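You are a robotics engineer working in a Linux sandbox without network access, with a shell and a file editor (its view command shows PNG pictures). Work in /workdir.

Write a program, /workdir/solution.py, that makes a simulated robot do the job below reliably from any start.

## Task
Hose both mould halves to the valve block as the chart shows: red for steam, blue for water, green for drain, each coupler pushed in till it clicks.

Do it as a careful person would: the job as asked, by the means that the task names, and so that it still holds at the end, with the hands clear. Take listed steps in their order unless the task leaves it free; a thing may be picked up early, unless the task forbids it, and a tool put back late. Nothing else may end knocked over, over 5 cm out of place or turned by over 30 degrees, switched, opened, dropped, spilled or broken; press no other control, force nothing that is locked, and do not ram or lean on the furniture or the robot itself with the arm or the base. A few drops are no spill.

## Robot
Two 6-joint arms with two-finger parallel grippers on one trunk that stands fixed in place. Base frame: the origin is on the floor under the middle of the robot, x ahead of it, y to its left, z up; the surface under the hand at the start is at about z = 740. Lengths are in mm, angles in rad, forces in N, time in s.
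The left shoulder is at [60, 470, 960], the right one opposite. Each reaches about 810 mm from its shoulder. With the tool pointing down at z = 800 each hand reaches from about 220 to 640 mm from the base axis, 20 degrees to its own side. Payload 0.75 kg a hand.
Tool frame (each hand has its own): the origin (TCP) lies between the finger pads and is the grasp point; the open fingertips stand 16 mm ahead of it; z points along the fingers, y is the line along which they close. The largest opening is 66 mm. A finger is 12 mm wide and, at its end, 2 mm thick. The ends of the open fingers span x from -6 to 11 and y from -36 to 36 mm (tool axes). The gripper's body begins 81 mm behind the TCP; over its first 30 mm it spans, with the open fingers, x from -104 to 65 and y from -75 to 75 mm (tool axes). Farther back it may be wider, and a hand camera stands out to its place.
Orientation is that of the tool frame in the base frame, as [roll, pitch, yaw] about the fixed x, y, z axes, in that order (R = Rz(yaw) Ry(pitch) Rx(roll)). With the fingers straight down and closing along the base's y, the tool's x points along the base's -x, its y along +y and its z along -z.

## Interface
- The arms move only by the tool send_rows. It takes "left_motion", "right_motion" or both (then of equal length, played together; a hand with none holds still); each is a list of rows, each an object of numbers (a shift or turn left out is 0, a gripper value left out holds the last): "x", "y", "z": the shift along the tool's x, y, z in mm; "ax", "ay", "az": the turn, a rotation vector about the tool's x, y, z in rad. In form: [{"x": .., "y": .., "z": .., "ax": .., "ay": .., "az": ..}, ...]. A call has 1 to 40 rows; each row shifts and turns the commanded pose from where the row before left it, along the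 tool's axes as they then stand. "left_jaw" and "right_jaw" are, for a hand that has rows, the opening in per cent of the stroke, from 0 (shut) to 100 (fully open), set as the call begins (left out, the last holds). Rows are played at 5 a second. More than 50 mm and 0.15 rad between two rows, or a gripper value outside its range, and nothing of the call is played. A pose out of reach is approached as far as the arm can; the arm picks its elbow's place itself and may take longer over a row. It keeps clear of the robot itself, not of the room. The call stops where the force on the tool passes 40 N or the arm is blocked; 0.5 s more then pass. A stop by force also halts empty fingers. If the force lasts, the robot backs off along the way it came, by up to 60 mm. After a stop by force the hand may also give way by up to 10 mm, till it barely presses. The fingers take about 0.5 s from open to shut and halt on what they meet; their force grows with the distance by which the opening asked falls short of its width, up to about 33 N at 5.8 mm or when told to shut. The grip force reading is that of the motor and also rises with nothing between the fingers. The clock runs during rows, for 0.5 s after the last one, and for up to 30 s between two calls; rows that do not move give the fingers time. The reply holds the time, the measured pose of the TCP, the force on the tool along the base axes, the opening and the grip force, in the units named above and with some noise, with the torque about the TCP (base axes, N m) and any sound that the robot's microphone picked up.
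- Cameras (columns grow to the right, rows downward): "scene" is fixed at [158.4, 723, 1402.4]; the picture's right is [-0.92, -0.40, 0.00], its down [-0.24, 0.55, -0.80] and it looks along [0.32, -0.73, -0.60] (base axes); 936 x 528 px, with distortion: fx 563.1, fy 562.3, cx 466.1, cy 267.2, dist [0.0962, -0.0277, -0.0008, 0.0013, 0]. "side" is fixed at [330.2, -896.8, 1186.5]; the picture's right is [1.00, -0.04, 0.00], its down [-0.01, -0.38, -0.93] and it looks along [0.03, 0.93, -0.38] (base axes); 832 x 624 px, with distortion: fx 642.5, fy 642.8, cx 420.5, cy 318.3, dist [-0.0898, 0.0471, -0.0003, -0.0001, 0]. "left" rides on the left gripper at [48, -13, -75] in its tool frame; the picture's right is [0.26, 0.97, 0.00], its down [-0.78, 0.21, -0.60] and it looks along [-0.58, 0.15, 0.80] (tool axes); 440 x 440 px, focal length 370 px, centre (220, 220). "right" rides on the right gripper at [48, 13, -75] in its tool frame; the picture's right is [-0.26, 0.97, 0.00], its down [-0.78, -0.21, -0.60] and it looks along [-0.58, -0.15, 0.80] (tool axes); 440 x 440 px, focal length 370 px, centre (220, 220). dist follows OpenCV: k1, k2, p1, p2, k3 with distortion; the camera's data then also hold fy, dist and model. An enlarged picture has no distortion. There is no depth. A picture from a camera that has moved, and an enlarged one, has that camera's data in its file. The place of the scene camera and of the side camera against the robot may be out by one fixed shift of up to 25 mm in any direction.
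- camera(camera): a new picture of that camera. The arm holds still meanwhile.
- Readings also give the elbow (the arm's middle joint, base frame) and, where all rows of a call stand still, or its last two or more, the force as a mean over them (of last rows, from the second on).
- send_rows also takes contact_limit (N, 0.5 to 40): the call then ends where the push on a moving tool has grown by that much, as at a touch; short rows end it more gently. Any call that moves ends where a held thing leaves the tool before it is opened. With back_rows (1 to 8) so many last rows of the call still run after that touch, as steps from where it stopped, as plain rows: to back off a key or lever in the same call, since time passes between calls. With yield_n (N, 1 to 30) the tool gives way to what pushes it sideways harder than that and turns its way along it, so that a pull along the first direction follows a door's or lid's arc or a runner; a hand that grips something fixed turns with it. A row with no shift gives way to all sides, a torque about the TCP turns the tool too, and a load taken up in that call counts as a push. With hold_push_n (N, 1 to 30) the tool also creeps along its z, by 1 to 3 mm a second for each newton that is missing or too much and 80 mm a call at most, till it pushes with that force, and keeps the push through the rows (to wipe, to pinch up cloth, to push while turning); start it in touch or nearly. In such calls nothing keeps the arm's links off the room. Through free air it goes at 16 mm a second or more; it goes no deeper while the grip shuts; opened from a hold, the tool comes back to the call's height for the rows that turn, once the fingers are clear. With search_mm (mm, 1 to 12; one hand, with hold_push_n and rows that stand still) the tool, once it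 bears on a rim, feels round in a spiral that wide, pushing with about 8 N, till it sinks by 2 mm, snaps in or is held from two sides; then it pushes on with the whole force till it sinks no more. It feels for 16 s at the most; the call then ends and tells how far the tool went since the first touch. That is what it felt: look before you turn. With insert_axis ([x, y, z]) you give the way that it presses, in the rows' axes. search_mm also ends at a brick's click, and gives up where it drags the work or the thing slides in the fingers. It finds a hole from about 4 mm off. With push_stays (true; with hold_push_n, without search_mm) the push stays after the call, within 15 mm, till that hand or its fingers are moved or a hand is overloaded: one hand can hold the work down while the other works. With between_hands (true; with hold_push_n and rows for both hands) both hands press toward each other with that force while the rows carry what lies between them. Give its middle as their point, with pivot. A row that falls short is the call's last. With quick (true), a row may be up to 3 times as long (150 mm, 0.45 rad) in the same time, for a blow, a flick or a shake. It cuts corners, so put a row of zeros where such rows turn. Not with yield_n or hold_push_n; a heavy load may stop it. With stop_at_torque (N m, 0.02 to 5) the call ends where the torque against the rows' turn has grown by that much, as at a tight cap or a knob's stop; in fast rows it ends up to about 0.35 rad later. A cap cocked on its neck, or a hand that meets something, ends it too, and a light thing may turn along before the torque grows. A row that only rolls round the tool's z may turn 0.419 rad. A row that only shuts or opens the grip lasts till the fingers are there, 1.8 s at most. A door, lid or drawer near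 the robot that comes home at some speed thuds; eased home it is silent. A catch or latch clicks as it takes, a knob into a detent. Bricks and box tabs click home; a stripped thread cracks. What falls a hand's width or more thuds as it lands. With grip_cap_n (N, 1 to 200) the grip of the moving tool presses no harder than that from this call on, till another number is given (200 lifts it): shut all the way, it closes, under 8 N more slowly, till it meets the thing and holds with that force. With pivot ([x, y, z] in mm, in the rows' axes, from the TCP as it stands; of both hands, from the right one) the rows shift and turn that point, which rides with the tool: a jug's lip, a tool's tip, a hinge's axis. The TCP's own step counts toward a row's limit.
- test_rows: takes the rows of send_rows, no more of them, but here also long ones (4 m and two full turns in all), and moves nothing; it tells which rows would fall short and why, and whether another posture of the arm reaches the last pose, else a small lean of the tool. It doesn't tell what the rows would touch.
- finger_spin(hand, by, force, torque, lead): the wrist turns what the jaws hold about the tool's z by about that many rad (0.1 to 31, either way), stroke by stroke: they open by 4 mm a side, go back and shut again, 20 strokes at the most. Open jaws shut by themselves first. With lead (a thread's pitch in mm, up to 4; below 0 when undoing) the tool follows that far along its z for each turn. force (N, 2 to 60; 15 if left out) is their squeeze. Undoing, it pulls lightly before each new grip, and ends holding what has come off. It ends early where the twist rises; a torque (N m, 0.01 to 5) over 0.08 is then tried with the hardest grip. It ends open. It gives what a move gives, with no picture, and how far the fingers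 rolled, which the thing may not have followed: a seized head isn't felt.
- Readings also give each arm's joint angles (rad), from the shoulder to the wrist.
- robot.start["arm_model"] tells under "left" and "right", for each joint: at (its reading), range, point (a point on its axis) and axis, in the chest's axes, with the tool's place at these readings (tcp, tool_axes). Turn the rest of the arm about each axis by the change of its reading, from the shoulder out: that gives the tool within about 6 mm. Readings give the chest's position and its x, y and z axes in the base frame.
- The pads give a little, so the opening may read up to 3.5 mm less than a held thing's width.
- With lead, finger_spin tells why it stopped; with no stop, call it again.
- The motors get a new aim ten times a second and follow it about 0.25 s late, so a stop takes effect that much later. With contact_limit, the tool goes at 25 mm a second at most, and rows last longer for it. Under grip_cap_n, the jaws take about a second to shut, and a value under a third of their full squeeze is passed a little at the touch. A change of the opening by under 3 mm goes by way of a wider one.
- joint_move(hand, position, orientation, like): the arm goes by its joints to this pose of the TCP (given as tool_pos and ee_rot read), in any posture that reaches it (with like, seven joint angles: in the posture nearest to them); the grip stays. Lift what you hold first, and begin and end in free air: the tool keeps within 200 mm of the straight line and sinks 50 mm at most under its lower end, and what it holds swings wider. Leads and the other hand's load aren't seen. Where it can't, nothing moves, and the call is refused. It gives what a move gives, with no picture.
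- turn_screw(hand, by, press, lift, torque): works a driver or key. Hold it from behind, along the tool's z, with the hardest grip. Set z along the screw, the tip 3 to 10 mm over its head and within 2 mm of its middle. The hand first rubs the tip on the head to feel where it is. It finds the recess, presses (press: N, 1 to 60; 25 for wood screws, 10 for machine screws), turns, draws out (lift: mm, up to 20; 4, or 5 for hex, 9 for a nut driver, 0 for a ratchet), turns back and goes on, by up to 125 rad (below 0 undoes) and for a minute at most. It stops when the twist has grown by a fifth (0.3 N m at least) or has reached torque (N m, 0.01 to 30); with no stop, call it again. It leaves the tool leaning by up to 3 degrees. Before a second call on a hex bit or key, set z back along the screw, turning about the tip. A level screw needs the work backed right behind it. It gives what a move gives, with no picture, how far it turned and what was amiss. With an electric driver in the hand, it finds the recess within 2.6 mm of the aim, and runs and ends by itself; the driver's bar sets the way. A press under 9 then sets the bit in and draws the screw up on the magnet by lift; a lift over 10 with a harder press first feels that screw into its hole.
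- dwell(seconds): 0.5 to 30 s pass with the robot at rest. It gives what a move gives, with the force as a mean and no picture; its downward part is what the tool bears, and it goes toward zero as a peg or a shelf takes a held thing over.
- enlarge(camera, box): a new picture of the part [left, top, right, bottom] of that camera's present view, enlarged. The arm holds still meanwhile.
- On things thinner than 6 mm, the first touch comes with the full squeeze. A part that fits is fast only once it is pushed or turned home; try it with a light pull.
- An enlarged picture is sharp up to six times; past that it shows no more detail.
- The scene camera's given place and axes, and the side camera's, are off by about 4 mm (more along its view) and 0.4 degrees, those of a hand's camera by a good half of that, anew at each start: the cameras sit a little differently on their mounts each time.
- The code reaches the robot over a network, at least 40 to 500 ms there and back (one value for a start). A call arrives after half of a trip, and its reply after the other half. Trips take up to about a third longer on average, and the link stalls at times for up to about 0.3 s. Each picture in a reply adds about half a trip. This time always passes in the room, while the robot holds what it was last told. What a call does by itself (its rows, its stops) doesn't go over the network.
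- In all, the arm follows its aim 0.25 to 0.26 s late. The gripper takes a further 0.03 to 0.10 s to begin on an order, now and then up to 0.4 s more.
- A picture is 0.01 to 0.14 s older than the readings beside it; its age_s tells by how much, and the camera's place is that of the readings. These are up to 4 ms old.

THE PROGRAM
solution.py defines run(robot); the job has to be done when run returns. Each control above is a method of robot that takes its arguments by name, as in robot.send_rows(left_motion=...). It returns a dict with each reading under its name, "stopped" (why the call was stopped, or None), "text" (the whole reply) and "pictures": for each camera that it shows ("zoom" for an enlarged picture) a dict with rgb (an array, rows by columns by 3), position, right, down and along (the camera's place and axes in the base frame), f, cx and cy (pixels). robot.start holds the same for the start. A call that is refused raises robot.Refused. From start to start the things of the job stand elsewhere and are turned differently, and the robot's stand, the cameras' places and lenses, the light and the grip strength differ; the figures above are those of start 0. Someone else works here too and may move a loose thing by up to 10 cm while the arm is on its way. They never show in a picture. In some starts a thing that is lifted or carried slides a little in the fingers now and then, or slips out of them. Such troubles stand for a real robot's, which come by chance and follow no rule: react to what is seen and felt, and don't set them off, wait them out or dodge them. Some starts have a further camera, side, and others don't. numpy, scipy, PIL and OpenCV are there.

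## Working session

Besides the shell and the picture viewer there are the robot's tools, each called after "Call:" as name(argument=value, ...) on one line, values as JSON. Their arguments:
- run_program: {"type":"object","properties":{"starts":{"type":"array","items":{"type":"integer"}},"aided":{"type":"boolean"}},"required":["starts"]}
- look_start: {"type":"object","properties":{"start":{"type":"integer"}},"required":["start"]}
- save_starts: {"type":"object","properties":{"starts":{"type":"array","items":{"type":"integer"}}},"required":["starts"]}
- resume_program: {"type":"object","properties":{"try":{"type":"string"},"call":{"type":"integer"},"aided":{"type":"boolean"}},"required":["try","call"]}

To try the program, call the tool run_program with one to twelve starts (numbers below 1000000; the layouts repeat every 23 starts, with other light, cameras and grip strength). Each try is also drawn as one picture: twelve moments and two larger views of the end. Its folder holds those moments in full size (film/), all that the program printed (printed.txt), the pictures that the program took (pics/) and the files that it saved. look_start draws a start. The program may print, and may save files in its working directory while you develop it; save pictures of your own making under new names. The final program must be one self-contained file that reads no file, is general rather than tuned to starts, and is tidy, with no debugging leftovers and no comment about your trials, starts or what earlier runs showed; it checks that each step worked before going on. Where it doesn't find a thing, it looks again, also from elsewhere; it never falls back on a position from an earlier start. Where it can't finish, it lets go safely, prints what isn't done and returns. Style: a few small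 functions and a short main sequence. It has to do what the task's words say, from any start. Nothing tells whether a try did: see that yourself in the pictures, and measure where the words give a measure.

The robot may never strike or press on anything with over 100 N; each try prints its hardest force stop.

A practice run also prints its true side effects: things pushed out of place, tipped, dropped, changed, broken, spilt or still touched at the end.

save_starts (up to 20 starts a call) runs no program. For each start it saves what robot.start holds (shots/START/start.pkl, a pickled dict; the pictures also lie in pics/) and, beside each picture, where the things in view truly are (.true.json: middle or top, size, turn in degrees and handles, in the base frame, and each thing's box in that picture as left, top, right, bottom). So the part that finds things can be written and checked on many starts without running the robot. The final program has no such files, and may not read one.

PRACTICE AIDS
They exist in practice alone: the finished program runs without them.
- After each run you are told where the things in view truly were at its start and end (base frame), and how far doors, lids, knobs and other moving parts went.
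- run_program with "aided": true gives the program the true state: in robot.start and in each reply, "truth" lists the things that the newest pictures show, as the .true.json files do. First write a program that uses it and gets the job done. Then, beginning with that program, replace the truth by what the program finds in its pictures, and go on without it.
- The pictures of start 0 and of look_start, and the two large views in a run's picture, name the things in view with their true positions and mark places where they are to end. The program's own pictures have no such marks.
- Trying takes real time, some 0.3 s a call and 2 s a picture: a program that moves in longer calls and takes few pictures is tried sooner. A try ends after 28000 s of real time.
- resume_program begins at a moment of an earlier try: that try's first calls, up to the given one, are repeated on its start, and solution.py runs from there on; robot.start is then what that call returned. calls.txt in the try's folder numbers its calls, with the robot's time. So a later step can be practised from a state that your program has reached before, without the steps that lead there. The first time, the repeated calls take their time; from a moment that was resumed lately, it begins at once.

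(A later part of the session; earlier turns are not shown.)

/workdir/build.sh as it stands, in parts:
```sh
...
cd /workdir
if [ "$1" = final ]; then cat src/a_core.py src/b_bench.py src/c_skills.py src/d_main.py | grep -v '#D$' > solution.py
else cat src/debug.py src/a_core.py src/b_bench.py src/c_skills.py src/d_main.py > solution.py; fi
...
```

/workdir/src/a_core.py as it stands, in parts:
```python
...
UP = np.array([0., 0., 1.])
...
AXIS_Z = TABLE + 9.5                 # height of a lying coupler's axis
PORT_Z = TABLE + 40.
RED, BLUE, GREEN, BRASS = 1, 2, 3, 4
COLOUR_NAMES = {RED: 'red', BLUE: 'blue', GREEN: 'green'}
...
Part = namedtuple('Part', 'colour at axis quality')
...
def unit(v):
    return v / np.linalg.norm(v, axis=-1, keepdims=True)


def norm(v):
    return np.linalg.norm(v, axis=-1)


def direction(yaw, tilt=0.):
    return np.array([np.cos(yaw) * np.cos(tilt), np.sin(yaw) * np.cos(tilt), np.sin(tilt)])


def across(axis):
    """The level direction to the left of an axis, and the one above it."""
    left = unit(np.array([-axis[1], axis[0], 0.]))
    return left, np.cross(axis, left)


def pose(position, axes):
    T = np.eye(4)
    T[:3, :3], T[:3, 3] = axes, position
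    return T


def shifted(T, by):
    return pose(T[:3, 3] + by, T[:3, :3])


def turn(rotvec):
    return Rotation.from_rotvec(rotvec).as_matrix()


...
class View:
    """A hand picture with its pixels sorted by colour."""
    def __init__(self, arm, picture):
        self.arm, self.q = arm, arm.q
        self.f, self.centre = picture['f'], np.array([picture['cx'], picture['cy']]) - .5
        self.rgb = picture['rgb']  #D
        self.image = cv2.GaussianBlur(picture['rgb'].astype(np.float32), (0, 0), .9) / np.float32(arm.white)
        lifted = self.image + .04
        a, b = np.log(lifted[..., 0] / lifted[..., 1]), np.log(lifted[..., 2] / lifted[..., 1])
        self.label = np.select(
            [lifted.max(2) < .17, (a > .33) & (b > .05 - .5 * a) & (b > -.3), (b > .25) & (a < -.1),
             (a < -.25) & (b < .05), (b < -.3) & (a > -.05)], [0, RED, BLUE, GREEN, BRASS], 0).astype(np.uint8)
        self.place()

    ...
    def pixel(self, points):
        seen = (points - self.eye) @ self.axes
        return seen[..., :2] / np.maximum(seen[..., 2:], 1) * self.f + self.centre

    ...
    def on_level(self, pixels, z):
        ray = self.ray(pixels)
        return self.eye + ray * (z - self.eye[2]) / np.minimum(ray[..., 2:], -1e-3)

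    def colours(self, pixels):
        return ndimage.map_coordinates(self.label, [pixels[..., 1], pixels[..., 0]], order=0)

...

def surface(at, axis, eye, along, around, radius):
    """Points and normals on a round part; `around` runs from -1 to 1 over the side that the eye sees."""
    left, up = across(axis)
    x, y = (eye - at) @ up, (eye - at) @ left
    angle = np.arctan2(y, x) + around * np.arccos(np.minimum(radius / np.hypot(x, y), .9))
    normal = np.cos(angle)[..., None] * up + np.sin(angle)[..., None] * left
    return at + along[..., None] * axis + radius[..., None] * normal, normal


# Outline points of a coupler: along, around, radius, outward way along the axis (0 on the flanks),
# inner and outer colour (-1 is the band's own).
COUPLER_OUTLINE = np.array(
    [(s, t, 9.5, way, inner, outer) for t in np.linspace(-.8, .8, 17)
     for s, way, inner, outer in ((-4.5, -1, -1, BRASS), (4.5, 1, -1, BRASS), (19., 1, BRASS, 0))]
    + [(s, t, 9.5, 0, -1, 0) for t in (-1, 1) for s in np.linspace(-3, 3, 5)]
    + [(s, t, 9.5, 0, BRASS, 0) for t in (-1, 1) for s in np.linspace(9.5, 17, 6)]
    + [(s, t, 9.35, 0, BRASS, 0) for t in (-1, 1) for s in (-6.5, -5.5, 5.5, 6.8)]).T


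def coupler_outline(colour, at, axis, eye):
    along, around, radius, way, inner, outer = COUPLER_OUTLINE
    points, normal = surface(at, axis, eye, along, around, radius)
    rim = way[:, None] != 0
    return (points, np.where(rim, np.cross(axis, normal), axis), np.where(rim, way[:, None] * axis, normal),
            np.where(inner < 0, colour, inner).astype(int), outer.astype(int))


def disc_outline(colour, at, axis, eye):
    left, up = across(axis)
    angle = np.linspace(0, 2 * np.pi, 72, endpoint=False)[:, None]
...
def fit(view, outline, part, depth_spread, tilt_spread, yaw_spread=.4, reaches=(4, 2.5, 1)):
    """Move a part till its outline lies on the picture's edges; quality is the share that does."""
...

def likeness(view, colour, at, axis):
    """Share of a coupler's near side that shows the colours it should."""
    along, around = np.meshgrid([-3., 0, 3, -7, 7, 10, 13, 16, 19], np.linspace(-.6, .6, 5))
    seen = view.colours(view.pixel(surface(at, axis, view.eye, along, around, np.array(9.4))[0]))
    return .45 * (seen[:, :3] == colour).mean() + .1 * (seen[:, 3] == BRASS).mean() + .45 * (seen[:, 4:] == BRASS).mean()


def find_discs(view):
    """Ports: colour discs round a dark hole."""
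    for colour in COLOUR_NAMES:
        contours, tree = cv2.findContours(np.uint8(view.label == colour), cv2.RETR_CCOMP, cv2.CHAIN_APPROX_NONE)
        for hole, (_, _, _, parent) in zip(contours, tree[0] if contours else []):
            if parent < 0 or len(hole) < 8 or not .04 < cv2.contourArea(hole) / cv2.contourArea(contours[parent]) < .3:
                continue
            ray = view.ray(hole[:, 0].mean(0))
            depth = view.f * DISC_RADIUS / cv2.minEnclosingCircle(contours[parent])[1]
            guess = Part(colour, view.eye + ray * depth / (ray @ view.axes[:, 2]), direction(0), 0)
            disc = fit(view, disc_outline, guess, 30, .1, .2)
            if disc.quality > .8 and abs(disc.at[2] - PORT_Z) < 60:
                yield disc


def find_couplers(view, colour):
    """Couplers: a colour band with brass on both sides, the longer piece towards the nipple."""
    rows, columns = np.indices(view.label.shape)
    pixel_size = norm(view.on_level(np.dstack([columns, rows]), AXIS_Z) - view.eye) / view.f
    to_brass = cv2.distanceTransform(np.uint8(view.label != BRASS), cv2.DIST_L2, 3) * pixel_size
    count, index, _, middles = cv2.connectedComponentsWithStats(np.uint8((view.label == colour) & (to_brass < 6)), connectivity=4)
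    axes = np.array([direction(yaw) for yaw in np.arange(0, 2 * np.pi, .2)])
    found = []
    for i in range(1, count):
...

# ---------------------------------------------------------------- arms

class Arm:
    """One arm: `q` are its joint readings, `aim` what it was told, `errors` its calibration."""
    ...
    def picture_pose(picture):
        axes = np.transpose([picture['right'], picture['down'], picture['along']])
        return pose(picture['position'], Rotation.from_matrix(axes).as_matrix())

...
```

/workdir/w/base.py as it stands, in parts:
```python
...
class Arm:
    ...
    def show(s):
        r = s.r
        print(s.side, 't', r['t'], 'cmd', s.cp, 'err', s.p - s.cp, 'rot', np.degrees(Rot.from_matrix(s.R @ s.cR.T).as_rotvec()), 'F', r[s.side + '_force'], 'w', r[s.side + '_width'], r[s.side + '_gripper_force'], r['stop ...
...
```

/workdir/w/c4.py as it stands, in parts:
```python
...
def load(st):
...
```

```bash
cd /workdir; cp -r src w/src_014; python3 - <<'E'
import re
s=open('src/a_core.py').read()
def sub(a,b,new):
    global s
    i=s.index(a); j=s.index(b,i) if b else len(s)
    s=s[:i]+new+s[j:]

s=s.replace("RED, BLUE, GREEN, BRASS = 1, 2, 3, 4","OWN, PLAIN, RED, BLUE, GREEN, BRASS, UNSEEN = range(-1, 6)")
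sub("def direction(","def pose(",'''def direction(yaw, tilt=0.):
    return np.stack([np.cos(yaw) * np.cos(tilt), np.sin(yaw) * np.cos(tilt), np.sin(tilt) + 0 * yaw], -1)


def across(axis):
    """The level direction to the left of an axis, and the one above it."""
    left = unit(np.cross(UP, axis))
    return left, np.cross(axis, left)


def grid(*ranges):
    return np.stack(np.meshgrid(*ranges, indexing='ij'), -1).reshape(-1, len(ranges))


''')
s=s.replace('''def turn(rotvec):''','''def backed(T, by):
    """The hand drawn back along its fingers."""
    return shifted(T, -by * T[:3, 2])


def turn(rotvec):''')
s=s.replace("[0, RED, BLUE, GREEN, BRASS], 0)","[PLAIN, RED, BLUE, GREEN, BRASS], PLAIN)")
s=s.replace("order=0)","order=0, cval=UNSEEN)")
sub("def surface(","def coupler_outline(",'''def surface(at, axis, eye, along, around, radius):
    """Points and normals on round parts; `around` runs from -1 to 1 over the side that the eye sees."""
    at, axis = at[..., None, :], axis[..., None, :]
    left, up = across(axis)
    x, y = ((eye - at) * up).sum(-1), ((eye - at) * left).sum(-1)
    angle = np.arctan2(y, x) + around * np.arccos(np.minimum(radius / np.hypot(x, y), .9))
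    normal = np.cos(angle)[..., None] * up + np.sin(angle)[..., None] * left
    return at + along[:, None] * axis + radius[:, None] * normal, normal


# Outline points of a coupler: along, around, radius, outward way along the axis (0 on the flanks),
# inner and outer colour.
COUPLER_OUTLINE = np.array(
    [(s, t, 9.5, way, inner, outer) for t in np.linspace(-.8, .8, 17)
     for s, way, inner, outer in ((-4.5, -1, OWN, BRASS), (4.5, 1, OWN, BRASS), (19., 1, BRASS, PLAIN))]
    + [(s, t, 9.5, 0, OWN, PLAIN) for t in (-1, 1) for s in np.linspace(-3, 3, 5)]
    + [(s, t, 9.5, 0, BRASS, PLAIN) for t in (-1, 1) for s in np.linspace(9.5, 17, 6)]
    + [(s, t, 9.35, 0, BRASS, PLAIN) for t in (-1, 1) for s in (-6.5, -5.5, 5.5, 6.8)]).T

# What a coupler looks like: along, around, radius, colour, weight (below 0 where it must not show).
COUPLER_PATTERN = np.array(
    [(s, t, 9.4, colour, weight) for t in np.linspace(-.66, .66, 5) for s, colour, weight in
     ((-2.5, OWN, .033), (2.5, OWN, .033), (-6.5, BRASS, .02), (7.5, BRASS, .028), (12, BRASS, .028), (16.5, BRASS, .028))]
    + [(s, t, 5., OWN, .025) for t in (-.4, 0, .4) for s in (-28, -35)]
    + [(s, t, 14., colour, -.04) for t in (-1, 1) for s, colour in ((-2, OWN), (2, OWN), (7, BRASS), (15, BRASS))]
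    + [(24, t, 8., BRASS, -.03) for t in (-.7, 0, .7)]).T


''')
s=s.replace("np.where(inner < 0, colour, inner)","np.where(inner == OWN, colour, inner)")
sub("def likeness(","def find_discs(",'''def likeness(view, at, axis):
    """How much each pose looks like a red, a blue and a green coupler; what other hoses hide counts a little."""
    along, around, radius, wanted, weight = COUPLER_PATTERN
    seen = view.colours(view.pixel(surface(at, axis, view.eye, along, around, radius)[0]))
    return np.stack([(seen == np.where(wanted == OWN, colour, wanted)) @ weight
                     + ~np.isin(seen, (PLAIN, BRASS, colour)) @ np.maximum(.4 * weight, 0) for colour in COLOUR_NAMES], -1)


''')
sub("def find_couplers(","# ---------------------------------------------------------------- arms",'''def find_couplers(view, level=AXIS_Z):
    """Couplers at about this height, clearest first: a colour band between brass, the longer piece towards the nipple."""
    pixels = np.dstack(np.indices(view.label.shape)[::-1])
    pixel_size = norm(view.on_level(pixels, level) - view.eye) / view.f
    near = [cv2.distanceTransform(np.uint8(~np.isin(view.label, colours)), cv2.DIST_L2, 3) * pixel_size < 7
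            for colours in (BRASS, list(COLOUR_NAMES))]
    seeds = view.on_level(pixels[near[0] & near[1] & (pixel_size < 1.6)], level)
    spots, yaws = np.unique((seeds[:, :2] / 3).round(), axis=0) * 3, np.arange(0, 2 * np.pi, np.pi / 12)
    at = np.repeat(np.column_stack([spots, np.full(len(spots), level)]), len(yaws), 0)
    axes = np.tile(direction(yaws), (len(spots), 1))
    scores, found = likeness(view, at, axes), []
    while len(scores) and scores.max() > .6:
        best, colour = np.unravel_index(scores.argmax(), scores.shape)
        weight = np.maximum(scores[:, colour] - scores.max() + .08, 0) * (norm(at - at[best]) < 8) * (axes @ axes[best] > .7)
        guess = Part(colour + RED, weight @ at / weight.sum(), unit(weight @ axes), 0)
        part = fit(view, coupler_outline, guess, 10, .15)
        if part.quality < .5:
            part = fit(view, coupler_outline, guess, .1, .005, .05, (3, 2, 1))
        view.__dict__.setdefault('notes', []).append((guess, scores.max(), part, likeness(view, part.at, part.axis)[colour]))  #D
        if part.quality > .15 and likeness(view, part.at, part.axis)[colour] > .6:
            found.append(part)
        scores[norm(at + 5 * axes - guess.at - 5 * guess.axis) < 16] = 0
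    return found


def clutter(view, part, T, half_width):
    """Share of the fingers' room in which other hoses or couplers show."""
    points = grid(np.linspace(-9, 9, 5), np.linspace(-half_width, half_width, 9), (16, 4, -8, -20)) @ T[:3, :3].T + T[:3, 3]
    seen = view.colours(view.pixel(points))
    own = abs(unit(np.cross(points - view.eye, part.axis)) @ (part.at - view.eye)) < 12
    return ((seen != PLAIN) & ~(own & np.isin(seen, (part.colour, BRASS)))).mean()


''')
open('src/a_core.py','w').write(s)
E
cat > w/t2.py <<'E'
# detection test on saved hand pictures: python3 w/t2.py out.jpg files...
import sys, json, time
exec(open('src/a_core.py').read())
class A:
    q=None
    def camera_pose(self,q): return Arm.picture_pose(self.p)
tiles=[]
for f in sys.argv[2:]:
    p=json.load(open(f[:-4]+'.json')); p['rgb']=cv2.imread(f)[:,:,::-1]
    import glob,os
    side='left' if 'left' in f else 'right'
    first=cv2.imread(sorted(glob.glob(os.path.dirname(f)+'/*_%s.png'%side))[0])[:,:,::-1]
    near=first[:140].reshape(-1,3).astype(float)
    a=A(); a.p=p; a.white=np.median(near[near.sum(1)>=np.median(near.sum(1))],0)
    v=View(a,p); t=time.time(); found=find_couplers(v); t=time.time()-t
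    im=np.ascontiguousarray(p['rgb'][:,:,::-1])
    for g,sc,part,lk in getattr(v,'notes',[]):
        ok=any(part is x for x in found)
        a0,a1=v.pixel(np.array([part.at,part.at+35*part.axis])).astype(int)
        col={1:(0,0,255),2:(255,0,0),3:(0,160,0)}[part.colour]
        cv2.line(im,tuple(a0),tuple(a1),(255,255,255) if ok else (0,0,0),1); cv2.circle(im,tuple(a0),3,(255,255,255) if ok else (0,0,0),-1)
        cv2.putText(im,'%d/%d/%d z%d'%(sc*100,lk*100,part.quality*100,part.at[2]-740),(int(a1[0])-45,int(a1[1])+12),0,.42,col,1,cv2.LINE_AA)
    cv2.putText(im,'%s %.1fs'%(f[9:].replace('/pics',''),t),(2,435),0,.45,(255,0,255),1)
    tiles.append(im)
while len(tiles)%4: tiles.append(0*tiles[0])
cv2.imwrite(sys.argv[1],np.vstack([np.hstack(tiles[i:i+4]) for i in range(0,len(tiles),4)]))
E
ls runs/014_start5/pics/*.png | tr '\n' ' ' | sed 's#runs/014_start5/pics/##g'; cat runs/014_start5/pics/002_left.json | head -c 600
```

```text
000_left.png 000_right.png 000_scene.png 000_side.png 002_left.png 003_right.png 006_left.png 007_right.png 009_left.png 010_right.png 013_left.png 014_right.png 016_left.png 017_right.png 020_left.png 021_right.png 025_left.png 027_left.png 037_left.png 049_left.png 052_left.png 062_left.png 077_left.png 079_left.png 089_left.png 098_left.png 109_left.png 111_left.png {"position": [273.2, 89.5, 1077.7], "right": [-0.2518, 0.9678, 0.0064], "down": [0.7785, 0.1987, 0.5954], "along": [0.5749, 0.1549, -0.8033], "f": 370.3, "cx": 220.0, "cy": 220.0, "age_s": 0.036}
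```

```bash
cd /workdir; python3 w/t2.py w/s.jpg runs/014_start5/pics/{002_left,006_left,077_left,079_left,109_left,111_left}.png $(ls runs/014_start1/pics/*left.png | tail -7 | head -6) $(ls runs/013_start7/pics/*left.png | sed -n '2,3p') $(ls runs/013_start18/pics/*left.png | sed -n '3,4p')
```

```text
(no output)
```

View /workdir/w/s.jpg

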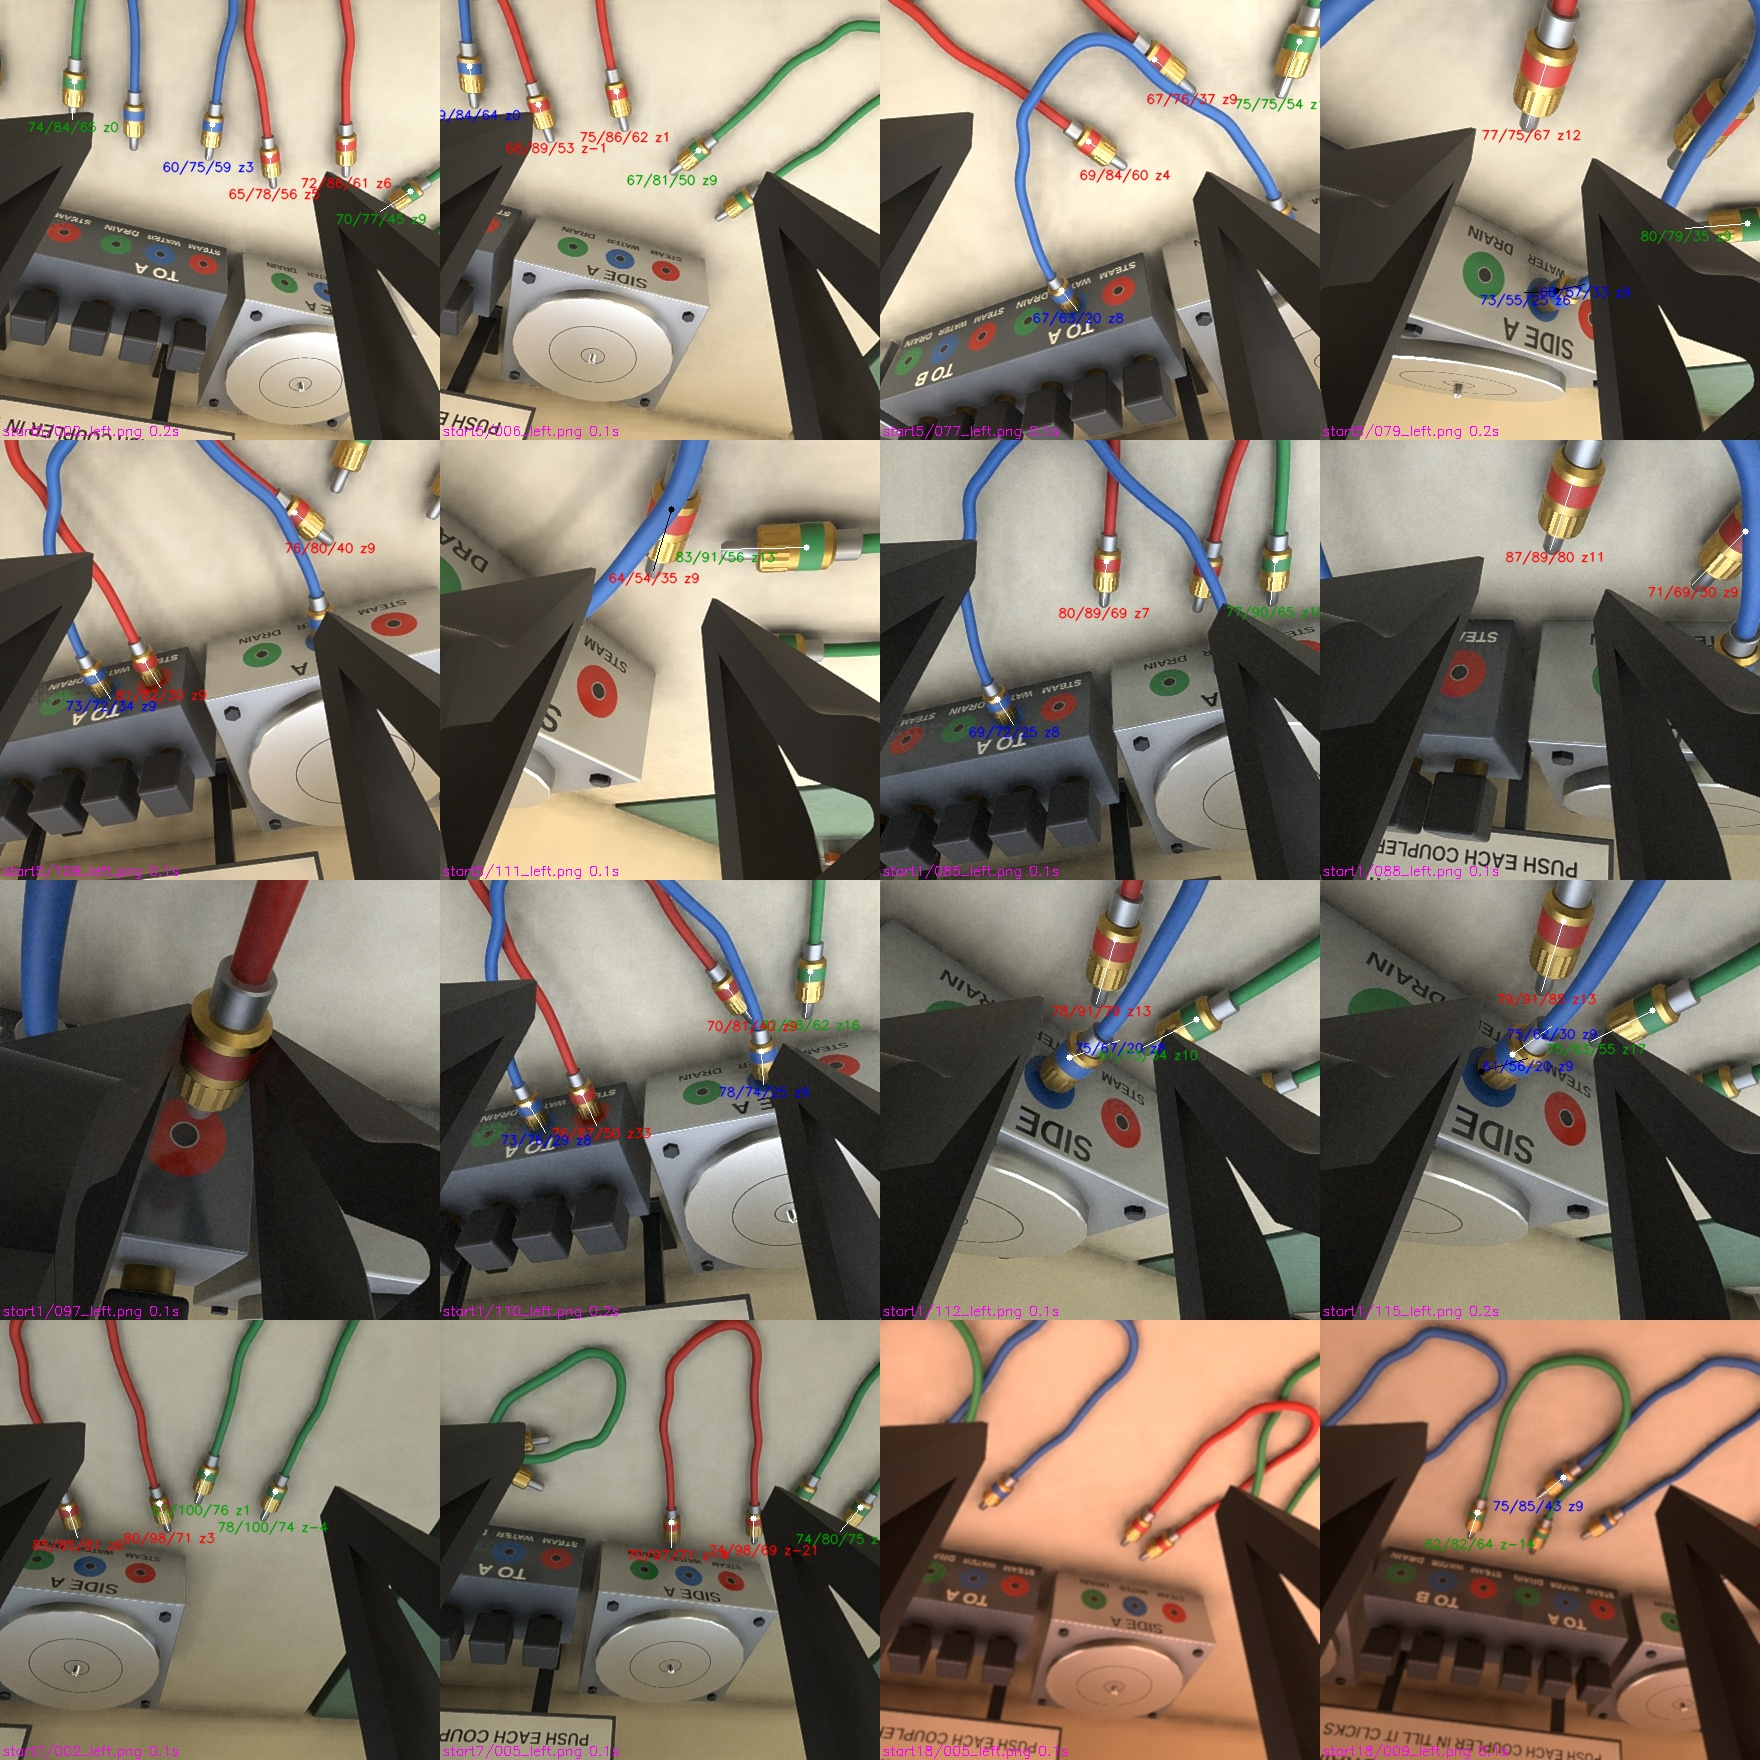

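```bash
cd /workdir; python3 - <<'E'
s=open('src/a_core.py').read()
def sub(a,b,new):
    global s
    i=s.index(a); j=s.index(b,i) if b else len(s)
    s=s[:i]+new+s[j:]
s=s.replace("((-2.5, OWN, .033), (2.5, OWN, .033),","((-2, OWN, .033), (2, OWN, .033),")
sub("def find_couplers(","def clutter(",'''def likeliest(view, colour, at, axes):
    """The middle of those poses that look most like a coupler of this colour."""
    scores = likeness(view, at, axes)[:, colour - RED]
    weight = np.maximum(scores - scores.max() + .06, 0)
    return Part(colour, weight @ at / weight.sum(), unit(weight @ axes), scores.max())


def find_couplers(view, level=AXIS_Z):
    """Couplers at about this height: a colour band between brass, the longer piece towards the nipple."""
    pixels = np.dstack(np.indices(view.label.shape)[::-1])
    pixel_size = norm(view.on_level(pixels, level) - view.eye) / view.f
    near = [cv2.distanceTransform(np.uint8(~np.isin(view.label, colours)), cv2.DIST_L2, 3) * pixel_size < 8
            for colours in (BRASS, list(COLOUR_NAMES))]
    spots = np.unique((view.on_level(pixels[near[0] & near[1] & (pixel_size < 1.6)], level)[:, :2] / 3).round(), axis=0) * 3
    yaws = np.tile(np.arange(0, 2 * np.pi, np.pi / 12), len(spots))
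    at = np.repeat(np.column_stack([spots, np.full(len(spots), level)]), 24, 0)
    scores, found = likeness(view, at, direction(yaws)), []
    nudges = grid(np.arange(-3, 4), np.arange(-3, 4), [0], np.arange(-.3, .31, .075))
    while len(scores) and scores.max() > .42:
        best, colour = np.unravel_index(scores.argmax(), scores.shape)
        guess = likeliest(view, colour + RED, at[best] + nudges[:, :3], direction(yaws[best] + nudges[:, 3]))
        part = fit(view, coupler_outline, guess, 10, .15)
        if part.quality < .5:
            part = fit(view, coupler_outline, guess, .03, .002, .02, (2, 1))
        score = max(guess.quality, likeness(view, part.at, part.axis)[colour])
        view.__dict__.setdefault('notes', []).append((guess, scores.max(), part, score))  #D
        if part.quality > .15 and score > .62:
            found.append(part)
        scores[norm(at + 5 * direction(yaws) - guess.at - 5 * guess.axis) < 16] = 0
    return found


''')
open('src/a_core.py','w').write(s)
E
python3 w/t2.py w/s.jpg runs/014_start5/pics/{002_left,079_left,111_left}.png runs/014_start1/pics/085_left.png runs/013_start7/pics/00[3-9]_right.png  $(ls runs/013_start18/pics/*left.png | sed -n '2,4p') $(ls runs/013_start7/pics/*left.png | sed -n '4,5p')
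```

```text
(no output)
```

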